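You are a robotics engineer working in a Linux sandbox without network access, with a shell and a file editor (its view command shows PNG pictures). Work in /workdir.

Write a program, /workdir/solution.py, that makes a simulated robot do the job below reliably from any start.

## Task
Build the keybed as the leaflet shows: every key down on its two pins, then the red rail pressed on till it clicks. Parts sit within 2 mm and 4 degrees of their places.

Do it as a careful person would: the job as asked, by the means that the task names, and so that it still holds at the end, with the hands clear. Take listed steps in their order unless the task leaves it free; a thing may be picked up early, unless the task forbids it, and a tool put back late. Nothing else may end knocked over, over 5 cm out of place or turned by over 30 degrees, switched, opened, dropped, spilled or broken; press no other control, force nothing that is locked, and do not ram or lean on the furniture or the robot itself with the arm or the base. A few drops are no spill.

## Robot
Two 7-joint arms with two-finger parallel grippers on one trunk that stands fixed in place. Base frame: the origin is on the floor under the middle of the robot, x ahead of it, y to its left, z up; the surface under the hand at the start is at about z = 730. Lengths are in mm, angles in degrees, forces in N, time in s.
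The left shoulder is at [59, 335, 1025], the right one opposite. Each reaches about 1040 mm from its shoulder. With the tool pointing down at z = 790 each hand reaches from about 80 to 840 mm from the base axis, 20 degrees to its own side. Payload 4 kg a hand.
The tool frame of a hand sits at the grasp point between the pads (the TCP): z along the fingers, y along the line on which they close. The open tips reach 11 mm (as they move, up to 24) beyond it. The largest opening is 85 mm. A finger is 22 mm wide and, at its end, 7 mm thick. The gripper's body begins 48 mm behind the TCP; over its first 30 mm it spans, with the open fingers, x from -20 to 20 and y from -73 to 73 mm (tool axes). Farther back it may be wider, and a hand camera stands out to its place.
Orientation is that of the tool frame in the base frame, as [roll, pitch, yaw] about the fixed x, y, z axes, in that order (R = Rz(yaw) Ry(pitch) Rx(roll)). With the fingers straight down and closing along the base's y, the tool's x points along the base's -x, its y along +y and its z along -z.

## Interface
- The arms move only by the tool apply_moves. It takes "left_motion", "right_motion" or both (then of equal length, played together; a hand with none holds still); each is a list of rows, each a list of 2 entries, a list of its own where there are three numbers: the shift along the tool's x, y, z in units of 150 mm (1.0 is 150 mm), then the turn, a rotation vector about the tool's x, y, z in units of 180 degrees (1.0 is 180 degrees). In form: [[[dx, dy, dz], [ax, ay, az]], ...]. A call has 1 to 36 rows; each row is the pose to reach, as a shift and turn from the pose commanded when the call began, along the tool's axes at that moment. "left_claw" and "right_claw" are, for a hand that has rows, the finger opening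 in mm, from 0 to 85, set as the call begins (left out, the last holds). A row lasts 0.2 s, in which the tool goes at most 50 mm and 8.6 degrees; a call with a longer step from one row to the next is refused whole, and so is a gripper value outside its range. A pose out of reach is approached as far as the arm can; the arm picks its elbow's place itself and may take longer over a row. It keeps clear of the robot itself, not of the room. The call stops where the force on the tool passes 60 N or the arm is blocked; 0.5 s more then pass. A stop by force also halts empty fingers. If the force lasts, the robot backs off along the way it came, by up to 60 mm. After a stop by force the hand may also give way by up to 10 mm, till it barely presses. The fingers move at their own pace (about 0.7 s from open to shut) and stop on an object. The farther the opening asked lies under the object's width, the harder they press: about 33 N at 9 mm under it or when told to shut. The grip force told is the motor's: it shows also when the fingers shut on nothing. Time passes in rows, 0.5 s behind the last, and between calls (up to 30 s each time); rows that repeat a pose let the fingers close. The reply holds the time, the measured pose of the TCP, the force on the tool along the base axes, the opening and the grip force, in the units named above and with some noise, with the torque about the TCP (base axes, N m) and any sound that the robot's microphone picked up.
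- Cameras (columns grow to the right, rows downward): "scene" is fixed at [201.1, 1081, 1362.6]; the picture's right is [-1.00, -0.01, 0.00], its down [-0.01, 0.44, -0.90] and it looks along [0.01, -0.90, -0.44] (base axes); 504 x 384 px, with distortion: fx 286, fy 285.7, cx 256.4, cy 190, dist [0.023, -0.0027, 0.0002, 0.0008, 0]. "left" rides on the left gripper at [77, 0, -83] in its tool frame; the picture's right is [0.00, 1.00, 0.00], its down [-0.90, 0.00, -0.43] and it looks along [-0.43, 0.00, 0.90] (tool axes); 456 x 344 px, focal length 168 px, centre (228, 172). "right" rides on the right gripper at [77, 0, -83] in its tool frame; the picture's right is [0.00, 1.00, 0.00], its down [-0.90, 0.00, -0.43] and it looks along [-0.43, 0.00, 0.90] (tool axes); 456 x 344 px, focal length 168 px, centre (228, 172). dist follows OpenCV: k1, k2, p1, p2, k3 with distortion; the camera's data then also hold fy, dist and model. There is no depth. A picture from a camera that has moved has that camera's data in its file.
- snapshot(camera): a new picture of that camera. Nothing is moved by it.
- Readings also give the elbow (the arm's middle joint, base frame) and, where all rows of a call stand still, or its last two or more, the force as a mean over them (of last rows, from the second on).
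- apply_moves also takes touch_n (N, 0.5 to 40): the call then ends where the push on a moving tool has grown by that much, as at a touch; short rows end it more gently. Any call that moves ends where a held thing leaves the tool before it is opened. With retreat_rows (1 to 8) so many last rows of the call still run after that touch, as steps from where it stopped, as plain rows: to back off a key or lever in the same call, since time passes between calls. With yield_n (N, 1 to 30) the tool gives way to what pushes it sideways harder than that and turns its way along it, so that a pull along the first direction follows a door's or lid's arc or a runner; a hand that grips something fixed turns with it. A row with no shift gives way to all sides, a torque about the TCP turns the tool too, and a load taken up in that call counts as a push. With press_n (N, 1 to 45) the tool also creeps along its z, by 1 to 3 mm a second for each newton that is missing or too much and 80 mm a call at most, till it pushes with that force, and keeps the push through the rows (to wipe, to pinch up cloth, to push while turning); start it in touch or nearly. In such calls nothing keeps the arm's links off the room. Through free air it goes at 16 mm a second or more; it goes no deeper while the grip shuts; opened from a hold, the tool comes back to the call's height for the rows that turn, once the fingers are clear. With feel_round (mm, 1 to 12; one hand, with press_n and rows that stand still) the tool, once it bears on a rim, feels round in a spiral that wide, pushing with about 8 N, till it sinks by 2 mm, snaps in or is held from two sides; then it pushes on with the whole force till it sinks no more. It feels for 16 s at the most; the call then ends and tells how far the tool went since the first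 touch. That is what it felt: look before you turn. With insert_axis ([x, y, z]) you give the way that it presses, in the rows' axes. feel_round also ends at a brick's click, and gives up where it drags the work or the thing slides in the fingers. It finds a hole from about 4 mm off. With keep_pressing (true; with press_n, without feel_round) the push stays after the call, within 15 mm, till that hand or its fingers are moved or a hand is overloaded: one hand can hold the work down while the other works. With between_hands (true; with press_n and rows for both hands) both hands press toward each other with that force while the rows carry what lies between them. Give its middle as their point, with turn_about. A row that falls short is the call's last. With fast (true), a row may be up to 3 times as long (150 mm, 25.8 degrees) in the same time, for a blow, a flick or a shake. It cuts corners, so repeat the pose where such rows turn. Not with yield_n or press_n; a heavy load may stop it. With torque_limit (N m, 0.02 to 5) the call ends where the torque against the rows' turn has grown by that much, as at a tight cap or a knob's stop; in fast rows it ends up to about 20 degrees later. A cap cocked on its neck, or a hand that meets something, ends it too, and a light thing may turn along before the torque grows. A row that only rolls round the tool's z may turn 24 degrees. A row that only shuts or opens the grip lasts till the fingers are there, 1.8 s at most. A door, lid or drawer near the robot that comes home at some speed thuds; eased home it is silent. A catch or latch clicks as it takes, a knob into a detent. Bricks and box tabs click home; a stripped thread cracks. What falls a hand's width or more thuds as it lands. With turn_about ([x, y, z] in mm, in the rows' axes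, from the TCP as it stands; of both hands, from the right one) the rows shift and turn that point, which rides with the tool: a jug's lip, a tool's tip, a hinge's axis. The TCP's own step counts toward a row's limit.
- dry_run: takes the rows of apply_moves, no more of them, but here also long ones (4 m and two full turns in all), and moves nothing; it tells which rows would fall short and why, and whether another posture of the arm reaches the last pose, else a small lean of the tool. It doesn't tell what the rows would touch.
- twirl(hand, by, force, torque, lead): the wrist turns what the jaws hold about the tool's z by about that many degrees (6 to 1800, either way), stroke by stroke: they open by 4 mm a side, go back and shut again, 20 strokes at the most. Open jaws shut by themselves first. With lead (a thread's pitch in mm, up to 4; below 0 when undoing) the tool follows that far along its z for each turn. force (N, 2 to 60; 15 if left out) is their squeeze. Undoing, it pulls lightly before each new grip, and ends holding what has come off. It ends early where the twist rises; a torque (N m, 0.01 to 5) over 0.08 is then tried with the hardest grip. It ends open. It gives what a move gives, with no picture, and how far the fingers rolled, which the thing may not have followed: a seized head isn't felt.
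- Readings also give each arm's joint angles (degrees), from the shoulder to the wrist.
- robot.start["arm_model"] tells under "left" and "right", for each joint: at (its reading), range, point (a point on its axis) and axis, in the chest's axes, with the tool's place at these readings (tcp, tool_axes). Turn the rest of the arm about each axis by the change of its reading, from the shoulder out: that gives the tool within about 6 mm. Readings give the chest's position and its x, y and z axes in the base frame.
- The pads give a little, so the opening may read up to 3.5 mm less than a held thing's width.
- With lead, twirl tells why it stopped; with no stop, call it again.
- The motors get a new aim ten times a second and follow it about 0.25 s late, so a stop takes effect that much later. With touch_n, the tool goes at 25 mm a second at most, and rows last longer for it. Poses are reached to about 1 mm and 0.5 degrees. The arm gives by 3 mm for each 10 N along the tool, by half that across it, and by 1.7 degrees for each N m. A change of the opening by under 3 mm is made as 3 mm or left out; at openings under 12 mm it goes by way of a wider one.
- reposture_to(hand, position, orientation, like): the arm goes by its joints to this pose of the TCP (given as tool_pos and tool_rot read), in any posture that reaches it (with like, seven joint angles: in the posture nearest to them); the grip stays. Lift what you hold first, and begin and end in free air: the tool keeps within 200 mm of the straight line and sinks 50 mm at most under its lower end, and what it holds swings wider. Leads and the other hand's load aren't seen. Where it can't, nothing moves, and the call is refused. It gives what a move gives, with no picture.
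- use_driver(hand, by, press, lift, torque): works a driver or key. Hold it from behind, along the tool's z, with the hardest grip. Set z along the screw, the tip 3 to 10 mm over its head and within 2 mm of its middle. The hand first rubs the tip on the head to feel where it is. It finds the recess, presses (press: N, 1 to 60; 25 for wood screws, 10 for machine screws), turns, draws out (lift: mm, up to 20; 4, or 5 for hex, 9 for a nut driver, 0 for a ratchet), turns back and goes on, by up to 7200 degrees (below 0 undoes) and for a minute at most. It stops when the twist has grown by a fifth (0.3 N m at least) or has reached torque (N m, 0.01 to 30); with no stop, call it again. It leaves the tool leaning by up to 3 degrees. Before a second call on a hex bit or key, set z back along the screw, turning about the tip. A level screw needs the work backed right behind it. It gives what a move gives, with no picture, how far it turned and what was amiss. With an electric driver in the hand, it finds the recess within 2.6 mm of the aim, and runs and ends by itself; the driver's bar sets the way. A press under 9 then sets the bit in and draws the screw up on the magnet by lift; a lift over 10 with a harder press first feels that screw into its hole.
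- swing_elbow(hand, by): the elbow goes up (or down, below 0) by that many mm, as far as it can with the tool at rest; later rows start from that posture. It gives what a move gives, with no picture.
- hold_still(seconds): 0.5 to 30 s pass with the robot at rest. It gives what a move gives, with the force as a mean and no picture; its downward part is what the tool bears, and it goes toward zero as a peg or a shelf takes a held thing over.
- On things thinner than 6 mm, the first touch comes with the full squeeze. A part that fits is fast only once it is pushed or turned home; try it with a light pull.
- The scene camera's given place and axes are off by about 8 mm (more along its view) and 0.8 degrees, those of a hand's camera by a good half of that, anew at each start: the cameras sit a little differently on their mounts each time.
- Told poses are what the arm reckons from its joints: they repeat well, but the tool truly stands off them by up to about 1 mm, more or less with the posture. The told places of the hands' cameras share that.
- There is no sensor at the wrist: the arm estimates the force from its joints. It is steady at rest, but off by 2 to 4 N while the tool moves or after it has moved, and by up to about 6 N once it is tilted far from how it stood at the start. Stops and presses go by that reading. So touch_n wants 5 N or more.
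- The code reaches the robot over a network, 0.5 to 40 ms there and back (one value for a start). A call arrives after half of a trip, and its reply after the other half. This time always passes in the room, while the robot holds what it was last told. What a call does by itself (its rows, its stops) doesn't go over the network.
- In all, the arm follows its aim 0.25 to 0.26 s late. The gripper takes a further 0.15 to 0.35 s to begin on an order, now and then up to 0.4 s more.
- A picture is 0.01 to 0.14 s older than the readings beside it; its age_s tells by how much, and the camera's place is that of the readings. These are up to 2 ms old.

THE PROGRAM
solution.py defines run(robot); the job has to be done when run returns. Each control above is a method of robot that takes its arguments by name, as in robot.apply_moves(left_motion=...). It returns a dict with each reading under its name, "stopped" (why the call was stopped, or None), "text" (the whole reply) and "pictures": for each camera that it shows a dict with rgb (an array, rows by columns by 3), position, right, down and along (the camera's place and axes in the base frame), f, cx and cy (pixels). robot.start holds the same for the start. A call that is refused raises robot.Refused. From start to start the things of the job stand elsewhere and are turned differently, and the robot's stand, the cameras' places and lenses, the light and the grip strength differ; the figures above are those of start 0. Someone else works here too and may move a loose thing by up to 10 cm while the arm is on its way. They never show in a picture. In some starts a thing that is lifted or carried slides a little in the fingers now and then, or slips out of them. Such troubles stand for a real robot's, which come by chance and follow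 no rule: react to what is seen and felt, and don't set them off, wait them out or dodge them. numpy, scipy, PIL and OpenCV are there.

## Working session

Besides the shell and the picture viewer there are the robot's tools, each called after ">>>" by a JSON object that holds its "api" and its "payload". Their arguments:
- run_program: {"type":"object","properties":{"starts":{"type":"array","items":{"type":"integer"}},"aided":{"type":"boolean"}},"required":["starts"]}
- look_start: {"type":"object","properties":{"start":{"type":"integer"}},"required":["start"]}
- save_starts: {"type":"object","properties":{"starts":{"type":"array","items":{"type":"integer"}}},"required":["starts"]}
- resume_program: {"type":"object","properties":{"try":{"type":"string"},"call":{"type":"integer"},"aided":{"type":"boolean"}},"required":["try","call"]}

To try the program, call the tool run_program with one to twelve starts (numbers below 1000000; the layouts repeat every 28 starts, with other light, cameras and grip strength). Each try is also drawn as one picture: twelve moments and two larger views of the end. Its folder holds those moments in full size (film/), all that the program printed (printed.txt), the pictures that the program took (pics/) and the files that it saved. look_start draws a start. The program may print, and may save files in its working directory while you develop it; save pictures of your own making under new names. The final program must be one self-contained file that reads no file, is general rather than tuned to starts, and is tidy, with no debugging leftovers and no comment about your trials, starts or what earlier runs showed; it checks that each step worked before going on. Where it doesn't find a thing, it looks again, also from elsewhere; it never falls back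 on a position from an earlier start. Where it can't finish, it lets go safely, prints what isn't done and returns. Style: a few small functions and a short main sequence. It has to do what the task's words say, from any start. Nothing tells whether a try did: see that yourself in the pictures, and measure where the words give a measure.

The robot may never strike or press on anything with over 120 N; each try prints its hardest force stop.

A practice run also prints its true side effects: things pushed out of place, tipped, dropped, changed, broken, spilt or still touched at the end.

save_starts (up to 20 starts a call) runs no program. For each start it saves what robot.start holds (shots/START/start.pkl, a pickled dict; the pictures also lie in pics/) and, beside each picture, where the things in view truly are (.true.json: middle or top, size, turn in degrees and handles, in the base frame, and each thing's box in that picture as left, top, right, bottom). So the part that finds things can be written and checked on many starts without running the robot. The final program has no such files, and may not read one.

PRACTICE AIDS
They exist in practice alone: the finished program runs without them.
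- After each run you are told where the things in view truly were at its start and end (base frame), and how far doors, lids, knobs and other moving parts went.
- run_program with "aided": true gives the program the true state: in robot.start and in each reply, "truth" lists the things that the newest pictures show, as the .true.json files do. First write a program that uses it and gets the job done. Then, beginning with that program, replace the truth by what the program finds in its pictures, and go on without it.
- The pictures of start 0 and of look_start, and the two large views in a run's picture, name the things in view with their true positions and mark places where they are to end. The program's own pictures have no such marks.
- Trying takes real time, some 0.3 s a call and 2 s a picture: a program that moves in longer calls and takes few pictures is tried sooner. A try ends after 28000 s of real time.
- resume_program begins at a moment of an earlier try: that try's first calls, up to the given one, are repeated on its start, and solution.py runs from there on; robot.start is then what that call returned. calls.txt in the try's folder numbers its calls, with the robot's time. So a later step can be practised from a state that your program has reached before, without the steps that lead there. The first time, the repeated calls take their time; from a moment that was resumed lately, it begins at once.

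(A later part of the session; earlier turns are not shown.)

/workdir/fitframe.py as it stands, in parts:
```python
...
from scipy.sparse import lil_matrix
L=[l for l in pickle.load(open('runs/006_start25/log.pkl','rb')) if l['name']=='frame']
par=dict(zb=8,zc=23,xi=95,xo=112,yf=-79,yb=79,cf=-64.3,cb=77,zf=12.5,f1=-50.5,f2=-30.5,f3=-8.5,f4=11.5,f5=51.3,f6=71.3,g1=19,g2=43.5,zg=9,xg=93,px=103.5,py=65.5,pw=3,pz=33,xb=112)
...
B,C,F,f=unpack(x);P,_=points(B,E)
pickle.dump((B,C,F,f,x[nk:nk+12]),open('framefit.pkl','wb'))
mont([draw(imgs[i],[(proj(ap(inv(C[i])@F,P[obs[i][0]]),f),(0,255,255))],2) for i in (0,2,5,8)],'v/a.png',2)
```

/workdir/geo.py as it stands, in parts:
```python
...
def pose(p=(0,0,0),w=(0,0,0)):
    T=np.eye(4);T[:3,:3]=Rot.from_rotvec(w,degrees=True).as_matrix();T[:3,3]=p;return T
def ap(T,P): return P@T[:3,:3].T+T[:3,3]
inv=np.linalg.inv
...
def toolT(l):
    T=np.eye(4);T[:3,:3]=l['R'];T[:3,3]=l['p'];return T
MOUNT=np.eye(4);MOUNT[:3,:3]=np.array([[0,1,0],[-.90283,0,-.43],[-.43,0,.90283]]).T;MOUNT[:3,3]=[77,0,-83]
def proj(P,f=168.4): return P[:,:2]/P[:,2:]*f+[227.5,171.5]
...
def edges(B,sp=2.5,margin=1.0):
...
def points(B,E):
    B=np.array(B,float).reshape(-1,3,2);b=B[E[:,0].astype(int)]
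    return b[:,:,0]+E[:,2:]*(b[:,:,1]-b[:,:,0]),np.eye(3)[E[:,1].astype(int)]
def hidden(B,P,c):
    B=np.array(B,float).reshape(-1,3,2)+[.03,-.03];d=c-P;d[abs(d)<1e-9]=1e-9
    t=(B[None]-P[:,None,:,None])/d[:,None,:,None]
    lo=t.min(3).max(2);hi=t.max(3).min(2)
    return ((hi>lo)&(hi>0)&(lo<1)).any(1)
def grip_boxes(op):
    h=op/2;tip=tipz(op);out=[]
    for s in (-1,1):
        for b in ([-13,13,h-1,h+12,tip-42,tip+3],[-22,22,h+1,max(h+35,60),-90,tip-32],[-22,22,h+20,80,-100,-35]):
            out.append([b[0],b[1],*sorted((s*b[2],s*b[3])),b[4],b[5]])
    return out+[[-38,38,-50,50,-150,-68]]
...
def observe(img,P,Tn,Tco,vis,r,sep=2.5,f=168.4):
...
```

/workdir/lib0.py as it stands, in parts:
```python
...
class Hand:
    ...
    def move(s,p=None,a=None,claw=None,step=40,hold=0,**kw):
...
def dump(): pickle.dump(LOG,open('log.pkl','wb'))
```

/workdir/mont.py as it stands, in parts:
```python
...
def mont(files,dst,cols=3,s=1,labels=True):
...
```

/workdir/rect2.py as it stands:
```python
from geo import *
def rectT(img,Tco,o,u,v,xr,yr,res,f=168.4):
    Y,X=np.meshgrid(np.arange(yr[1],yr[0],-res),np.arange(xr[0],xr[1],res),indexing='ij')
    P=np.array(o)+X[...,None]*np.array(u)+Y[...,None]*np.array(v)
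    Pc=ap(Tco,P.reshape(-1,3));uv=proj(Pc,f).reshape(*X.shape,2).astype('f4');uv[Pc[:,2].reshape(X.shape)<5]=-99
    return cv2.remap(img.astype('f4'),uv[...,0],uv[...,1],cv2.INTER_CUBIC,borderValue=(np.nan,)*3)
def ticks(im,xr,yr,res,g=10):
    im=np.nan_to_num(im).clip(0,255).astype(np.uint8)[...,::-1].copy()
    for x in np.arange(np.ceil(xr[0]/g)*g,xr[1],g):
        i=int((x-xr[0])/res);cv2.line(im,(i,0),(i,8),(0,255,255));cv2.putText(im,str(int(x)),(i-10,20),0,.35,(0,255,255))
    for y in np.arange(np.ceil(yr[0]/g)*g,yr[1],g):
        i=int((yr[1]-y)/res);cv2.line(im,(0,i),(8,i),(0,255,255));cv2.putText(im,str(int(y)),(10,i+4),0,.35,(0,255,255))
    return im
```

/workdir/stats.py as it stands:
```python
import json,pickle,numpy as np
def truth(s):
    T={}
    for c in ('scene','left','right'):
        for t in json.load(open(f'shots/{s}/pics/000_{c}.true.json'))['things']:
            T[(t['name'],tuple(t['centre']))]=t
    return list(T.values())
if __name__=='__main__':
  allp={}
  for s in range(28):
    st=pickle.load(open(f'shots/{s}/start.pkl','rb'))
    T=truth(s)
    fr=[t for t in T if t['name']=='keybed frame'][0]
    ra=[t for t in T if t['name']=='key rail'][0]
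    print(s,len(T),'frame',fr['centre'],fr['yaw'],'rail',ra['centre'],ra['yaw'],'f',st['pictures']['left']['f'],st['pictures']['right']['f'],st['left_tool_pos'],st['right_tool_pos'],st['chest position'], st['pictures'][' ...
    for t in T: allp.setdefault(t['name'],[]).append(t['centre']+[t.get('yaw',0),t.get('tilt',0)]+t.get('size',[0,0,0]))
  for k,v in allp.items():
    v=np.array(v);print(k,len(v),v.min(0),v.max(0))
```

View /workdir/v/b.png

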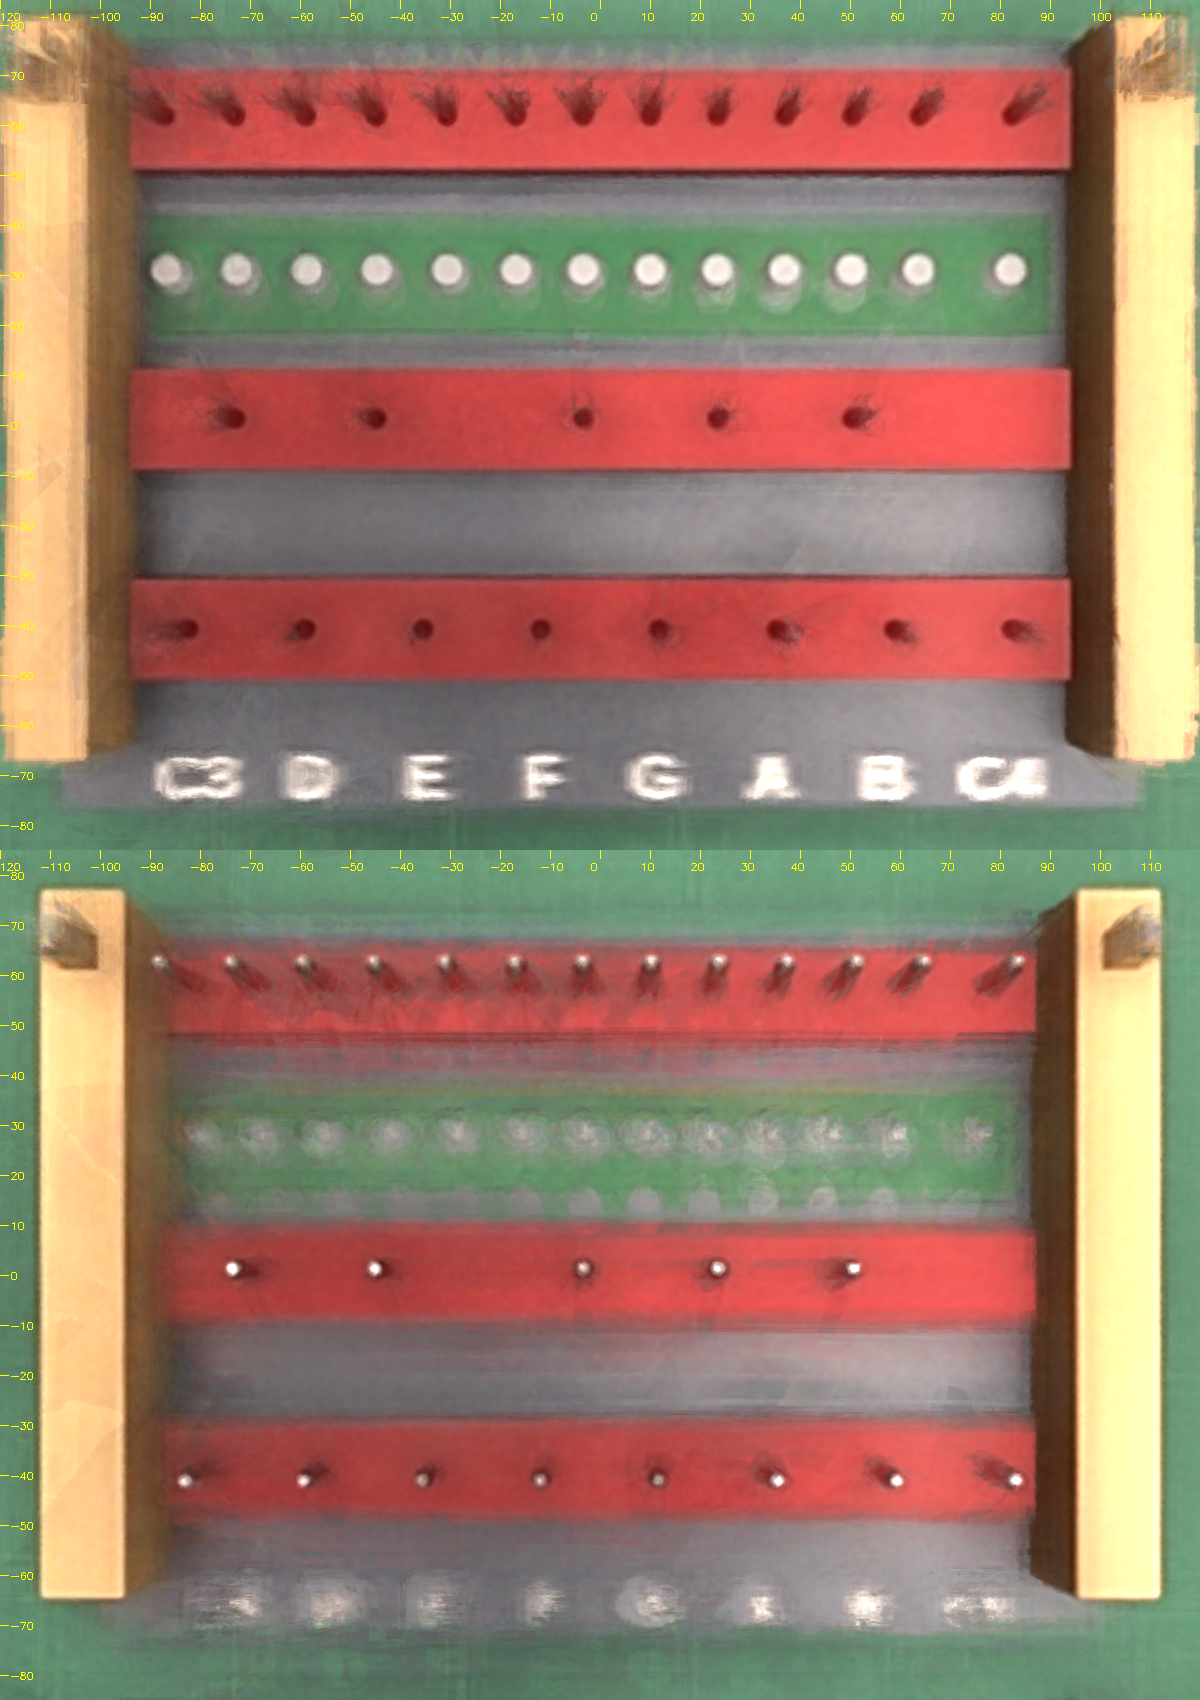

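```bash
cd /workdir && cat > fitkeys.py <<'E'
from rect2 import *
from stats import truth
A=pickle.load(open('runs/006_start25/log.pkl','rb'))
FB,FC,FF,f,he=pickle.load(open('framefit.pkl','rb'))
HE={'right':pose(he[:3],he[3:6]),'left':pose(he[6:9],he[9:12])}
L=[l for l in A if l['name']!='frame']+[l for l in A if l['name']=='frame' and l['a'][1]<-10]
T=[t for t in truth(25) if 'key' in t['name'] and 'frame' not in t['name']]
names=['low c','d','e','f','g','a','b','high c']
tc=np.r_[-94+14.1*np.array([.5,2.5,4.5]),-23.5+94/7*np.array([.5,2.5,4.5,6.5]),82.25]-(np.arange(8)-3.5)*23.5
tw=np.array([14.1]*3+[94/7]*4+[23.5])
par=dict(gap=1.2,y0=-67.5,y1=-19,y2=51,y3=67.5,h=17,ht=10,dtab=0,bw=6,by0=-43,by1=-35,by2=25,by3=43,bh=28,bht=10,bh1=17,bw2=5.8,rl=112,rw=12,rh=18,**{f'o{i}':0 for i in range(7)})
def boxes(p,t):
    g=type('',(),p);n=t['name']
    if 'rail' in n: return [[-g.rl,g.rl,-g.rw,g.rw,0,g.rh]]
    if 'black' in n: return [[-g.bw,g.bw,g.by0,g.by2,0,g.bh1],[-g.bw,g.bw,g.by2,g.by3,0,g.bht],[-g.bw2,g.bw2,g.by1,g.by2,g.bh1,g.bh]]
    i=names.index(n[:-10]);w=(tw[i]-g.gap)/2;W=(23.5-g.gap)/2;c=tc[i]+p.get(f'o{i}',0)*(i in(1,4,5))
    return [[-W,W,g.y0,g.y1,0,g.h],[c-w,c+w,g.y1,g.y2,0,g.h],[c-w,c+w,g.y2,g.y3,0,g.ht]]
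keys=list(par);nk=len(keys);N=len(L);M=len(T)
E=[edges(boxes(par,t),2.5) for t in T]
imgs=[cv2.GaussianBlur(l['pic']['rgb'].astype('f4'),(0,0),.5) for l in L]
x0=np.r_[list(par.values()),np.zeros(3*M),np.zeros(6*N)];x=x0.copy()
base=[toolT(l)@MOUNT@HE[l['side']] for l in L]
def unpack(x):
    p=dict(zip(keys,x));o=x[nk:nk+3*M].reshape(M,3);v=x[nk+3*M:].reshape(N,6)
    return [boxes(p,t) for t in T],[pose([t['centre'][0]+a[0],t['centre'][1]+a[1],730],[0,0,t['yaw']+a[2]]) for t,a in zip(T,o)],[b@pose(a[:3],a[3:]) for b,a in zip(base,v)]
for it,r in enumerate((5,5,4,3,2,1.5,1.5)):
    B,O,C=unpack(x);obs=[]
    for i,(l,img,c) in enumerate(zip(L,imgs,C)):
      for j in range(M):
        if np.linalg.norm(O[j][:3,3]-c[:3,3])>210: continue
        P,Tn=points(B[j],E[j]);Tco=inv(c)@O[j]
        vis=~hidden(grip_boxes(l['open']),ap(MOUNT@HE[l['side']]@Tco,P),(MOUNT@HE[l['side']])[:3,3])
        for k in range(M):
            if np.linalg.norm(O[j][:3,3]-O[k][:3,3])<150: vis&=~hidden(B[k],ap(inv(O[k])@O[j],P),(inv(O[k])@c)[:3,3])
        obs.append((i,j,*observe(img,P,Tn,Tco,vis,r,sep=2.5 if r<=2 else 0)))
    sg=np.r_[np.full(nk,.1 if it<1 else 3),np.ones(3*M),np.tile([.3,.3,.3,.05,.05,.05],N)]
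    def res(x):
        B,O,C=unpack(x);P=[points(b,e)[0] for b,e in zip(B,E)];Ci=[inv(c) for c in C]
        return np.concatenate([((proj(ap(Ci[i]@O[j],P[j][k]))-uv)*n).sum(1) for i,j,k,uv,n,w in obs])
    w0=np.concatenate([o[5] for o in obs]);r0=res(x);J=np.array([(res(x+1e-3*e)-r0)/1e-3 for e in np.eye(len(x))]).T
    d=np.zeros(len(x))
    for k in range(6):
        w=w0**2/(1+((r0+J@d)/(r/5))**2)**1.5/.3**2
        d=-np.linalg.solve(J.T@(J*w[:,None])+np.diag(sg**-2.),J.T@(w*r0)+(x-x0)/sg**2)
    x+=d;print(it,len(r0),np.median(abs(res(x))))
print({k:round(float(v),2) for k,v in zip(keys,x)});print(x[nk:nk+3*M].reshape(M,3).round(1).tolist())
B,O,C=unpack(x);pickle.dump((B,O,C),open('keyfit.pkl','wb'))
out=[];xr,yr=(-75,75),(-16,16)
for j,t in enumerate(T):
    if 'rail' in t['name']: continue
    near=sorted(range(N),key=lambda i:np.linalg.norm((inv(O[j])@C[i])[:3,3]*[2,1,1]))[:4]
    for z in ((17,10) if 'black' not in t['name'] else (28,10)):
        st=np.array([rectT(L[i]['pic']['rgb'],inv(C[i])@O[j],[0,0,z],[0,1,0],[-1,0,0],xr,yr,.16) for i in near])
        m=np.nanmedian(st,0)
        out.append(ticks(m if 'black' not in t['name'] else m*3,xr,yr,.16))
mont(out[:16],'v/b.png',2)
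E
python3 fitkeys.py 2>&1 | grep -v Warn
```

```text
0 18025 0.1470238822924068
1 17859 0.13260562624511027
2 18049 0.11962235530211869
3 18032 0.11362303148180668
4 13745 0.08786479066676042
5 13734 0.085201253518557
6 13760 0.08535838803301996
{'gap': 1.59, 'y0': -67.17, 'y1': -19.97, 'y2': 50.98, 'y3': 67.61, 'h': 16.12, 'ht': 9.29, 'dtab': 0.0, 'bw': 5.97, 'by0': -42.72, 'by1': -37.43, 'by2': 21.75, 'by3': 42.64, 'bh': 27.18, 'bht': 9.34, 'bh1': 16.11, 'bw2': 4.76, 'rl': 111.65, 'rw': 11.81, 'rh': 17.05, 'o0': 0.0, 'o1': 0.01, 'o2': 0.0, 'o3': 0.0, 'o4': 0.0, 'o5': 0.0, 'o6': 0.0}
[[0.5, -0.3, -0.2], [-0.2, -1.2, 2.0], [0.1, -0.3, -0.4], [-0.1, 0.8, 0.4], [0.1, -0.4, 0.5], [0.2, -0.4, -0.1], [0.4, -0.4, 0.4], [0.2, 0.6, 0.0], [0.5, -0.3, -0.2], [-0.4, -0.6, -0.5], [-0.3, 0.3, 0.5], [-0.4, 0.0, -0.1], [-0.1, 0.2, -0.3], [-0.2, 0.5, -0.3]]
```

View /workdir/v/b.png

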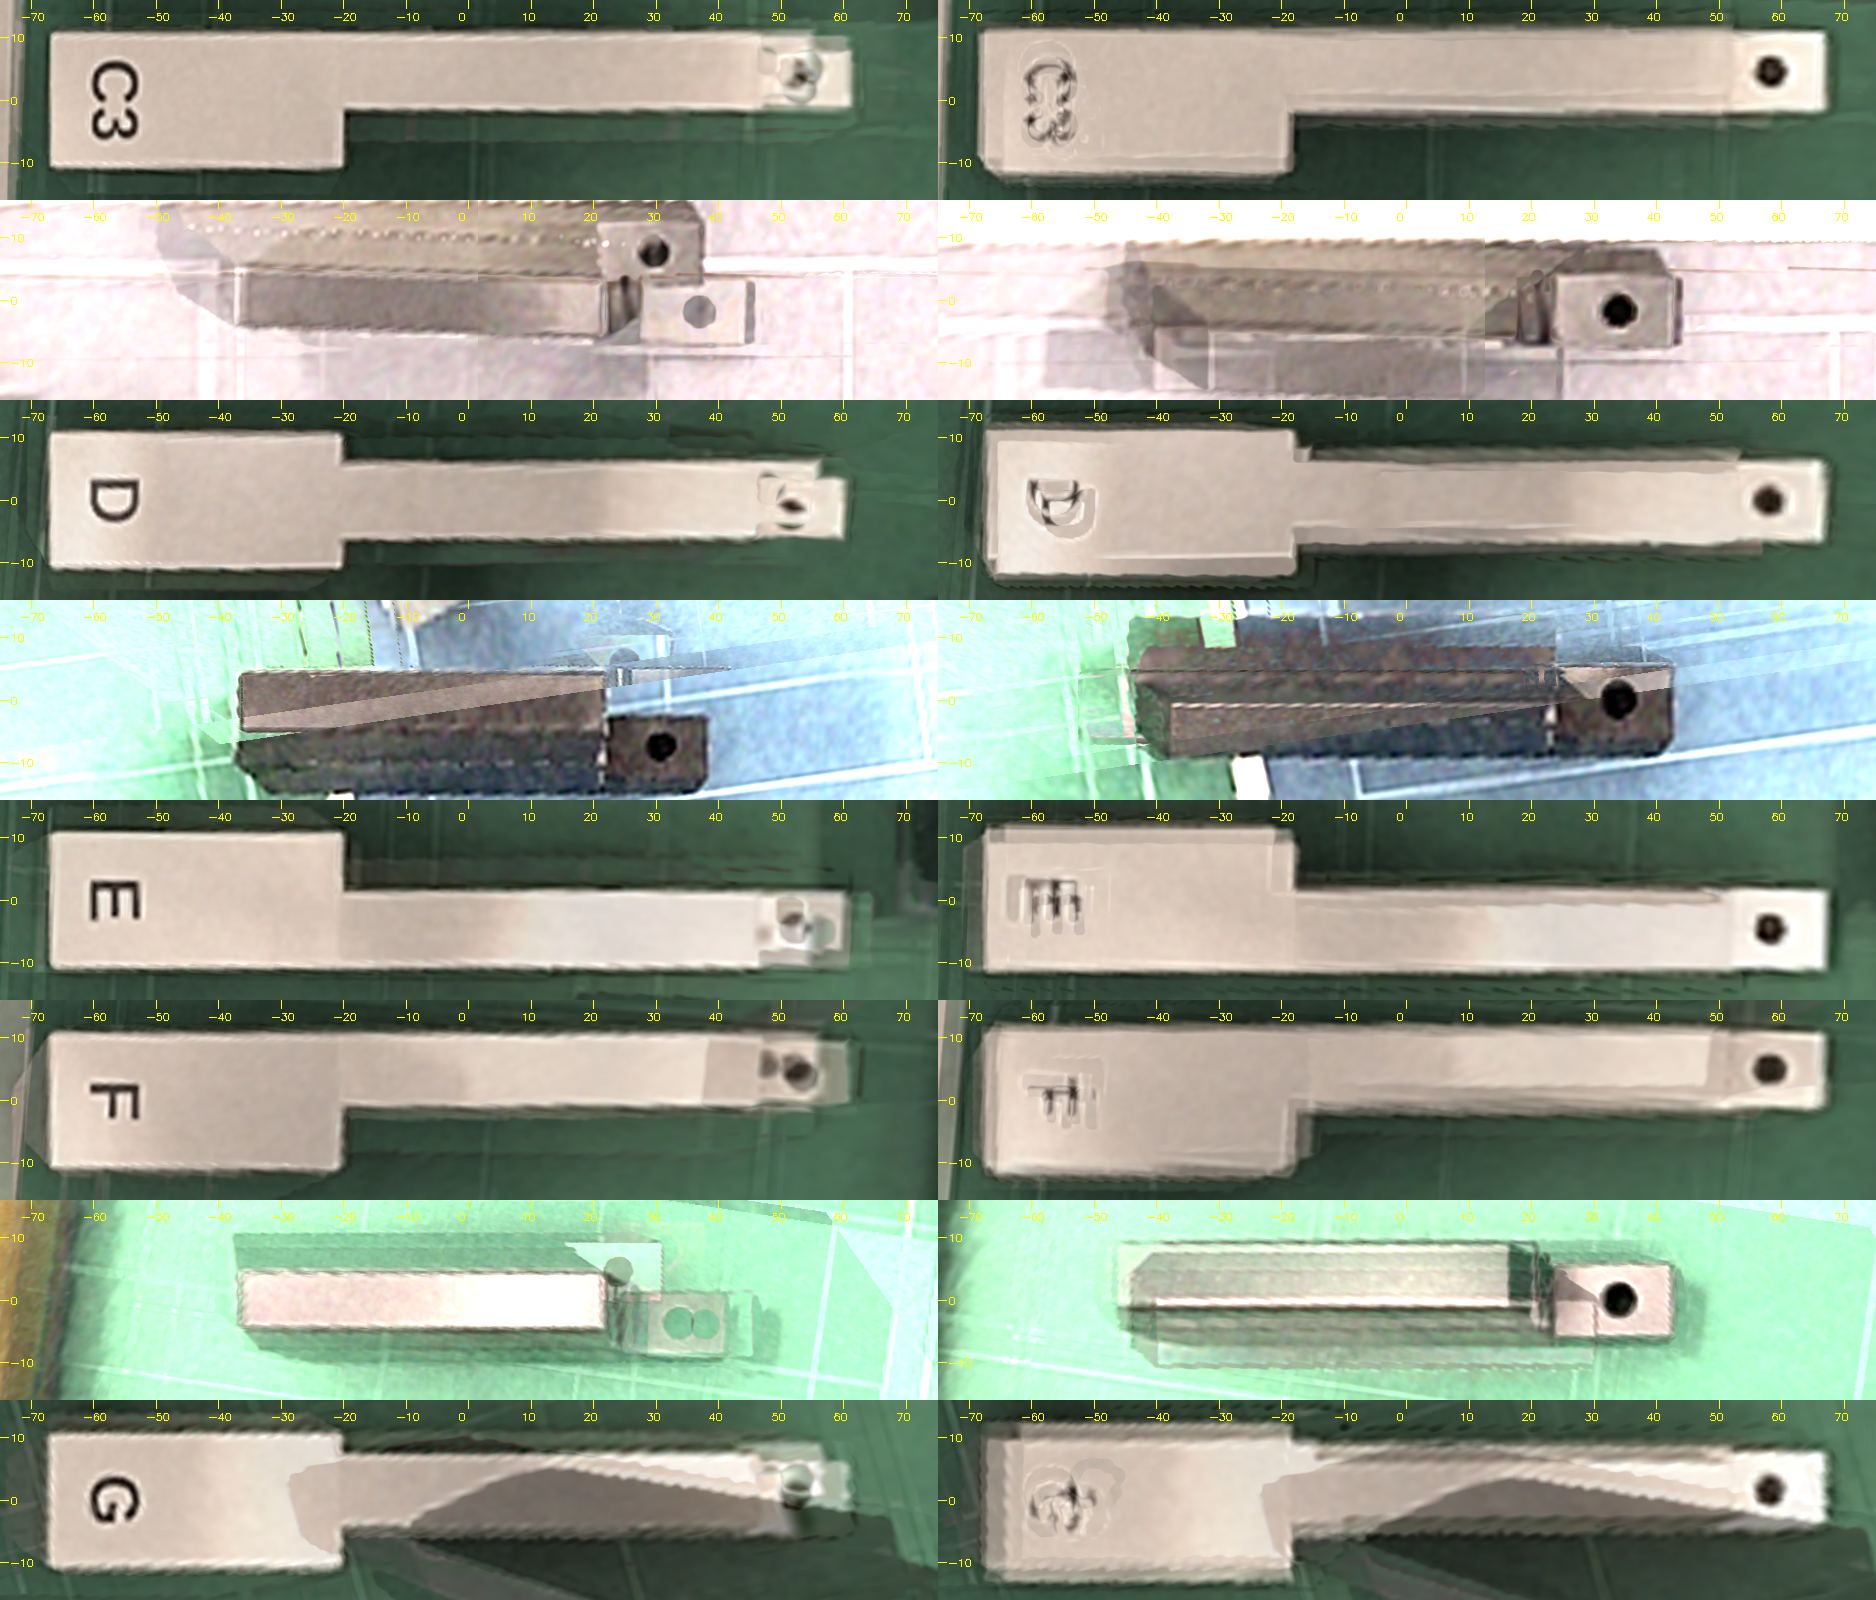

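```bash
cd /workdir && sed -i 's/y2=51,/y2=47.5,/; s/by1=-35,by2=25/by1=-37,by2=22.5/; s/bw2=5.8/bw2=4.8/; s/,730\],\[0,0,t/,729.15],[0,0,t/' fitkeys.py && python3 fitkeys.py 2>&1 | grep gap; python3 - <<'E' 2>&1 | grep -v Warn
from rect2 import *
L=[l for l in pickle.load(open('runs/006_start25/log.pkl','rb')) if l['name']=='frame']
B,C,F,f,he=pickle.load(open('framefit.pkl','rb'))
F=F@pose([0,0,-.85])
out=[]
def side(c,d,views):
    for i in views:
        cam=(inv(F)@C[i])[:3,3];v=np.array(c)-cam[:2];v/=np.linalg.norm(v)
        im=ticks(255*(rectT(L[i]['pic']['rgb'],inv(C[i])@F,[*c,0],[v[1],-v[0],0] if d is None else d,[0,0,1],(-8,8),(8,38),.07).clip(0,255)/255)**.7,(-8,8),(8,38),.07,2)
        cv2.putText(im,str(np.round(np.degrees(np.arctan2(cam[2]-20,np.linalg.norm(np.array(c)-cam[:2]))))),(100,50),0,.5,(255,255,0));out.append(im)
side([-11.75,-40.8],None,[2,5,8,15]);side([-72.85,62.3],None,[2,5,18,15]);side([-44.65,1.3],None,[2,5,8,18]);side([-104,65.3],None,[5,3,8,9])
side([-104,65.3],[1,0,0],[0,3,5,18]);side([104,65.3],None,[0,16,19,8])
mont(out,'v/b.png',8)
E
```

```text
{'gap': 1.57, 'y0': -67.23, 'y1': -19.96, 'y2': 47.48, 'y3': 67.74, 'h': 16.24, 'ht': 9.4, 'dtab': 0.0, 'bw': 5.87, 'by0': -42.81, 'by1': -37.46, 'by2': 21.91, 'by3': 42.66, 'bh': 27.45, 'bht': 9.58, 'bh1': 16.21, 'bw2': 4.7, 'rl': 112.16, 'rw': 11.87, 'rh': 17.18, 'o0': 0.0, 'o1': 0.01, 'o2': 0.0, 'o3': 0.0, 'o4': 0.02, 'o5': 0.02, 'o6': 0.0}
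```

View /workdir/v/b.png

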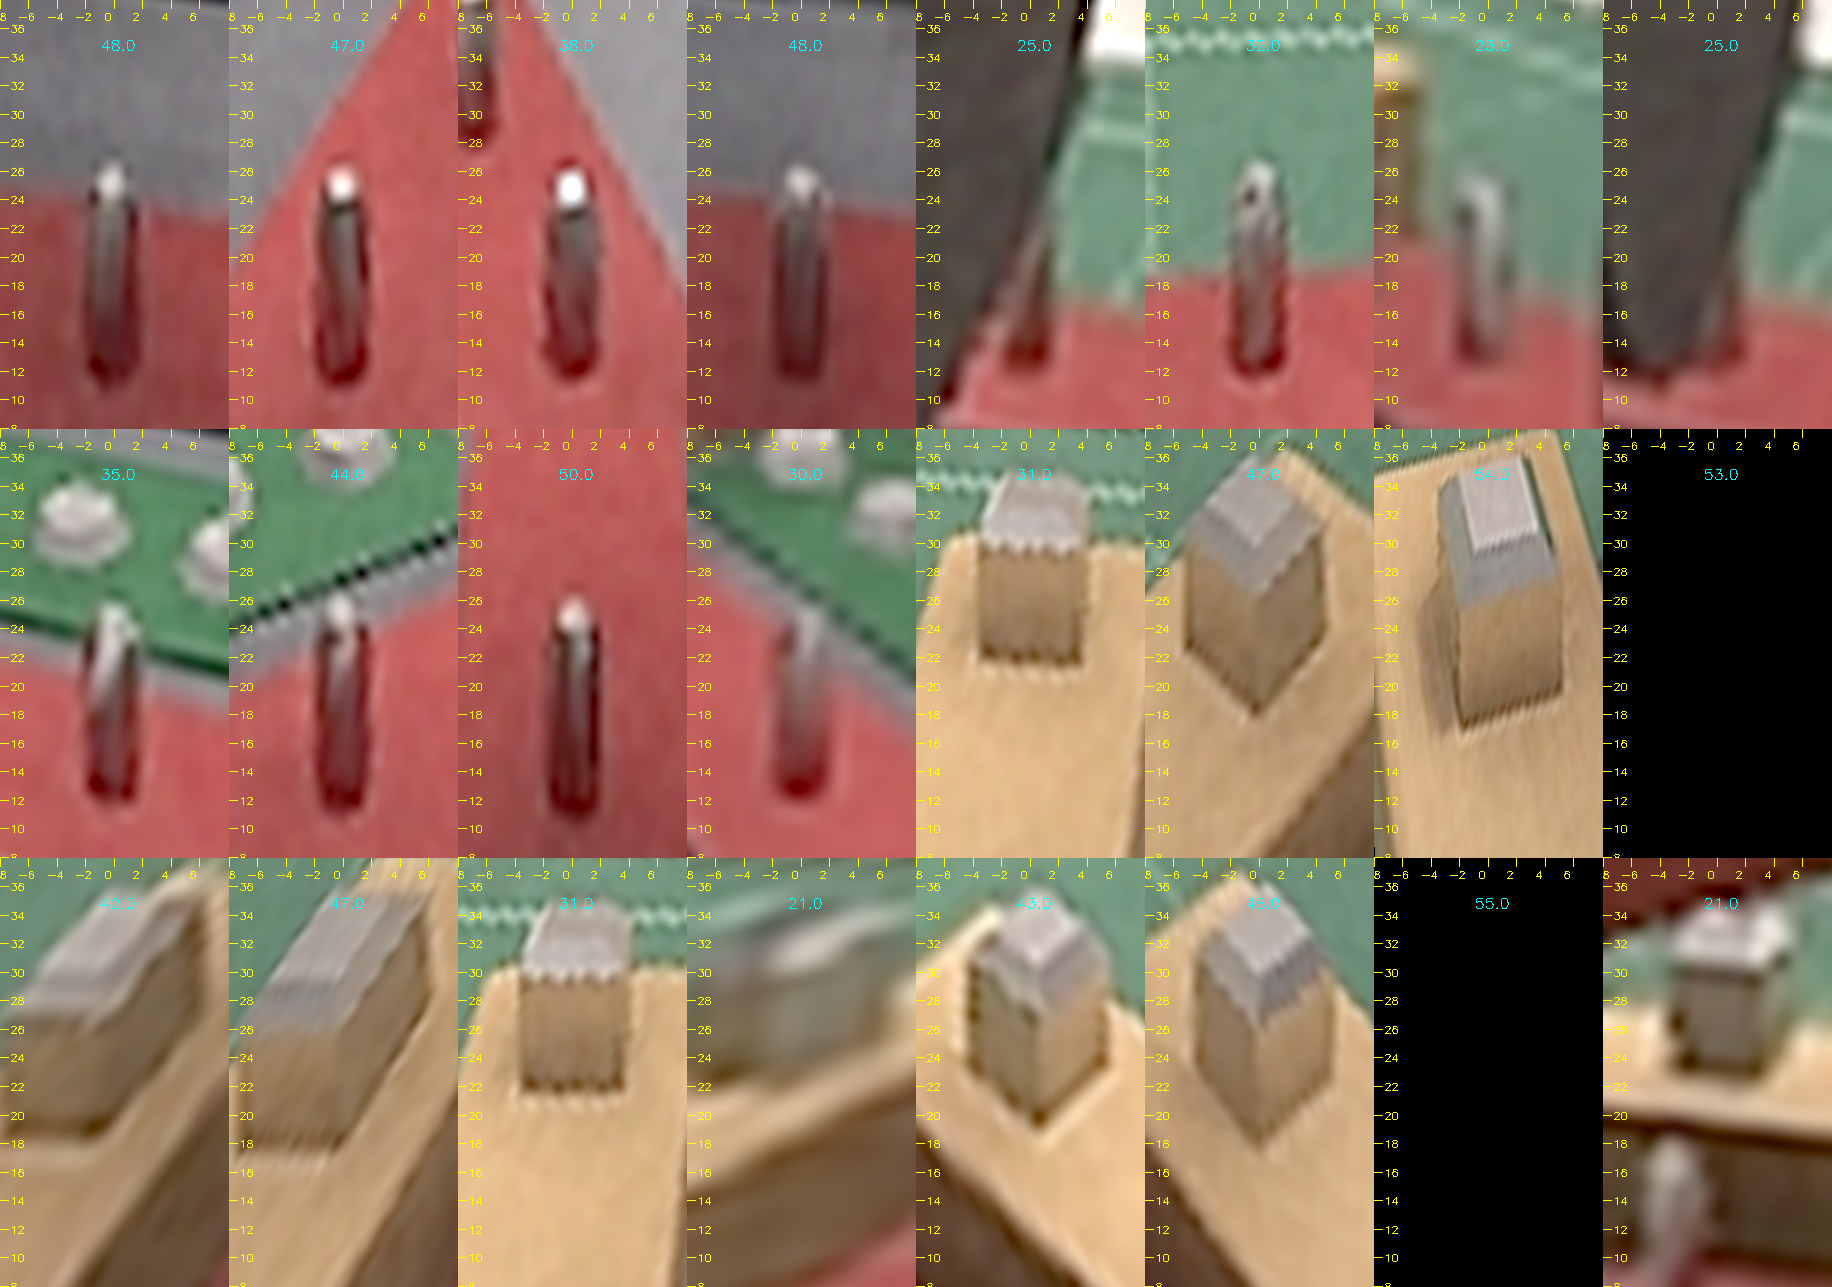

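```bash
cd /workdir && cat lib0.py > solution.py; cat >> solution.py <<'E'
def run(robot):
    L,R=Hand(robot,'left'),Hand(robot,'right')
    L.move([350,450,1000])
    H=R
    for op,lean in ((0,0),(13,0),(22,0),(30,0),(45,0),(13,15),(13,-15),(13,30),(13,-30)):
        H.move([530,-110,790],[0,lean],claw=op,hold=4); H.move([530,-110,764],[0,lean]); F0=H.F[2]
        r=H.move([530,-110,740],step=1,touch_n=5); z1,f1=H.p[2],H.F[2]-F0
        print(op,lean,H.open,r['stopped'],z1,round(f1,1),end=' | ')
        H.move(H.p-[0,0,2.5],hold=2); z2,f2=H.p[2],H.F[2]-F0
        print(z2,round(f2,1),'zero at',round(z2+f2*(z1-z2)/(f2-f1),2))
    H.move([530,-110,830],[0,0],claw=26)
    c=np.array([621,-304])
    for z in (777,773,768,764):
        H.move([*c,800],[-17,0],claw=26);H.move([*c,z],hold=1);H.move(claw=0,hold=5);print(z,H.p,H.open,H.r['right_finger_force']);H.move(claw=20,hold=3);print(H.open)
    H.move([*c,850])
    a=np.radians(-86);c=np.array([656,8])+103.5*np.array([np.cos(a),np.sin(a)])
    H.move([*c,850],[4,0],claw=26);H.move([*c,770],step=10,touch_n=6);print(H.r['stopped']);H.move(claw=0,hold=5);print(H.open,H.F)
    for i in range(3):
        H.move(H.p+[0,-20,0],step=5);print(H.p,H.a,H.F,H.r['right_moment'])
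    H.move(claw=26,hold=4);H.move(H.p+[0,0,80])
    c=c+[0,-60]
    H.move([*c,770],step=10,touch_n=6);H.move(claw=0,hold=5);H.move(H.p+[0,120,0],step=5);print(H.p,H.a,H.F,H.r['right_moment']);H.move(claw=26,hold=4);H.move(H.p+[0,0,80])
    print(H.r['text'])
E
```

```text
(no output)
```

>>> {"api": "run_program", "payload": {"starts": [0], "aided": true}}

```text
start 0: the program ran to its end; ended at 123 s after 69 calls; force stops 0; side effects: none; picture: runs/008_start0/film.png
truly, at the start (base frame, mm): keybed frame middle [656.0, 8.0, 747.0], turned -86.0 degrees; low c piano key middle [475.0, -10.0, 738.0], turned -84.0 degrees; black piano key middle [529.0, 271.0, 744.0], turned -87.0 degrees; d piano key middle [602.0, 310.0, 738.0], turned -92.0 degrees; black piano key middle [621.0, -304.0, 744.0], turned -107.0 degrees; e piano key middle [482.0, -78.0, 738.0], turned 90.0 degrees; f piano key middle [477.0, 35.0, 738.0], turned -90.0 degrees; black piano key middle [630.0, 178.0, 744.0], turned -78.0 degrees; g piano key middle [419.0, -197.0, 738.0], turned -141.0 degrees; black piano key middle [755.0, 246.0, 744.0], turned 59.0 degrees; a piano key middle [434.0, 210.0, 738.0], turned -6.0 degrees; black piano key middle [488.0, 355.0, 744.0], turned -35.0 degrees; b piano key middle [464.0, -292.0, 738.0], turned -87.0 degrees; high c piano key middle [467.0, 97.0, 738.0], turned -97.0 degrees; key rail middle [631.0, -215.0, 739.0], turned -1.0 degrees; bent model leg middle [566.0, 435.0, 769.0], turned -70.0 degrees
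truly, at the end (base frame, mm): keybed frame middle [653.0, -43.0, 747.0], turned -86.0 degrees; low c piano key middle [475.0, -10.0, 738.0], turned -84.0 degrees; black piano key middle [529.0, 271.0, 744.0], turned -87.0 degrees; d piano key middle [602.0, 310.0, 738.0], turned -92.0 degrees; black piano key middle [621.0, -304.0, 744.0], turned -107.0 degrees; e piano key middle [484.0, -71.0, 738.0], turned 91.0 degrees; f piano key middle [477.0, 35.0, 738.0], turned -90.0 degrees; black piano key middle [630.0, 178.0, 744.0], turned -78.0 degrees; g piano key middle [481.0, -220.0, 738.0], turned -143.0 degrees; black piano key middle [755.0, 246.0, 744.0], turned 59.0 degrees; a piano key middle [434.0, 210.0, 738.0], turned -6.0 degrees; black piano key middle [488.0, 355.0, 744.0], turned -35.0 degrees; b piano key middle [464.0, -292.0, 738.0], turned -87.0 degrees; high c piano key middle [467.0, 97.0, 738.0], turned -97.0 degrees; key rail middle [631.0, -215.0, 739.0], turned -1.0 degrees; keybed leaflet middle [884.0, -36.0, 863.0], turned -98.0 degrees
truly, parts that move: brown mailer left inner wall turns from 90 (shut) to 0 (open) degrees: -0 at the start, -0 to -0 on the way, -0 at the end; brown mailer left lid wing turns from 90 (shut) to 0 (open) degrees: 0 at the start, 0 to 0 on the way, 0 at the end
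5 (right hand): the force on the tool changed by as much as was asked; the commanded pose now lies on the row's line, as far along as the tool got 764.6 -1.7 | 764.4 2.2 zero at 764.51
45 0 46.5 stopped in row 7 (right hand): the force on the tool changed by as much as was asked; the commanded pose now lies on the row's line, as far along as the tool got 763.1 -3.0 | 763.1 0.1 zero at 763.1
13 15 13.2 stopped in row 11 (right hand): the force on the tool changed by as much as was asked; the commanded pose now lies on the row's line, as far along as the tool got 756.3 0.6 | 756.2 5.9 zero at 756.31
13 -15 13.2 stopped in row 13 (right hand): the force on the tool changed by as much as was asked; the commanded pose now lies on the row's line, as far along as the tool got 756.3 1.2 | 756.2 4.4 zero at 756.34
13 30 13.2 stopped in row 11 (right hand): the force on the tool changed by as much as was asked; the commanded pose now lies on the row's line, as far along as the tool got 756.5 1.5 | 756.4 7.2 zero at 756.53
13 -30 13.2 stopped in row 12 (right hand): the force on the tool changed by as much as was asked; the commanded pose now lies on the row's line, as far along as the tool got 756.5 1.5 | 756.4 6.6 zero at 756.53
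777 [ 621.  -305.2  777.2] 10.6 33.1
20.5
773 [ 621.9 -303.8  773.1] 11.2 33.1
20.1
768 [ 620.8 -304.1  768.7] 11.9 32.7
20.1
764 [ 621.1 -304.   763.6] 11.9 33.2
20.1
None
16.8 [-1.4 -3.  -0.5]
[ 661.5 -107.1  770.4] [ 3.9 -0.3  0.6] [-0.4  7.7  0.4] [0.15, -0.28, -0.33]
[ 661.5 -127.2  770.3] [ 4.1 -0.3  0.6] [ 0.1  5.5 -0.3] [0.42, 0.48, -0.01]
[ 661.7 -146.3  770.5] [ 4.2 -0.3  0.5] [ 0.5  8.3 -0.3] [0.09, 0.0, -0.13]
[663.2 -36.4 778.8] [ 4.1 -0.  -0.3] [-0.4 -4.6  4.9] [0.18, -0.4, -0.29]
time_s: 122.6
left_tool_pos: [349.9, 450.0, 1000.0]
left_tool_rot: [180.0, 0.0, -180.0]
left_contact_force: [0.8, -0.2, 1.2]
left_moment: [0.0, 0.08, 0.04]
left_opening: 85.1
left_finger_force: 0.0
left_joint angles: [-87.2, 21.8, -83.8, 109.8, 23.2, 69.4, 175.2]
left_elbow: [56.0, 481.0, 1418.0]
right_tool_pos: [662.5, -35.1, 857.1]
right_tool_rot: [-179.9, 0.0, -175.8]
right_contact_force: [-0.5, -1.7, -1.1]
right_moment: [0.21, -0.11, -0.14]
right_opening: 26.1
right_finger_force: 0.1
right_joint angles: [16.6, 63.3, -31.9, 41.8, 28.7, 80.3, 146.5]
right_elbow: [420.0, -229.0, 1216.9]
right joints allow a turn about the tool's z of: [350.0, -30.0]
chest position: [-0.0, -0.2, 1025.0]
chest axes: [[1.0, 0.0, 0.0], [0.0, 1.0, 0.0], [0.0, 0.0, 1.0]]
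```

```bash
cd /workdir && head -24 $(ls -d runs/* | tail -1)/printed.txt | cut -c1-200
```

```text
0 0 0.0 stopped in row 15 (right hand): the force on the tool changed by as much as was asked; the commanded pose now lies on the row's line, as far along as the tool got 754.0 0.2 | 753.9 3.5 zero at
13 0 12.9 stopped in row 14 (right hand): the force on the tool changed by as much as was asked; the commanded pose now lies on the row's line, as far along as the tool got 754.3 0.1 | 754.3 3.2 zero 
22 0 22.1 stopped in row 5 (right hand): the force on the tool changed by as much as was asked; the commanded pose now lies on the row's line, as far along as the tool got 765.1 -0.9 | 764.9 2.4 zero 
30 0 30.0 stopped in row 5 (right hand): the force on the tool changed by as much as was asked; the commanded pose now lies on the row's line, as far along as the tool got 764.6 -1.7 | 764.4 2.2 zero 
45 0 46.5 stopped in row 7 (right hand): the force on the tool changed by as much as was asked; the commanded pose now lies on the row's line, as far along as the tool got 763.1 -3.0 | 763.1 0.1 zero 
13 15 13.2 stopped in row 11 (right hand): the force on the tool changed by as much as was asked; the commanded pose now lies on the row's line, as far along as the tool got 756.3 0.6 | 756.2 5.9 zero
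13 -15 13.2 stopped in row 13 (right hand): the force on the tool changed by as much as was asked; the commanded pose now lies on the row's line, as far along as the tool got 756.3 1.2 | 756.2 4.4 zer
13 30 13.2 stopped in row 11 (right hand): the force on the tool changed by as much as was asked; the commanded pose now lies on the row's line, as far along as the tool got 756.5 1.5 | 756.4 7.2 zero
13 -30 13.2 stopped in row 12 (right hand): the force on the tool changed by as much as was asked; the commanded pose now lies on the row's line, as far along as the tool got 756.5 1.5 | 756.4 6.6 zer
777 [ 621.  -305.2  777.2] 10.6 33.1
20.5
773 [ 621.9 -303.8  773.1] 11.2 33.1
20.1
768 [ 620.8 -304.1  768.7] 11.9 32.7
20.1
764 [ 621.1 -304.   763.6] 11.9 33.2
20.1
None
16.8 [-1.4 -3.  -0.5]
[ 661.5 -107.1  770.4] [ 3.9 -0.3  0.6] [-0.4  7.7  0.4] [0.15, -0.28, -0.33]
[ 661.5 -127.2  770.3] [ 4.1 -0.3  0.6] [ 0.1  5.5 -0.3] [0.42, 0.48, -0.01]
[ 661.7 -146.3  770.5] [ 4.2 -0.3  0.5] [ 0.5  8.3 -0.3] [0.09, 0.0, -0.13]
[663.2 -36.4 778.8] [ 4.1 -0.  -0.3] [-0.4 -4.6  4.9] [0.18, -0.4, -0.29]
time_s: 122.6
```

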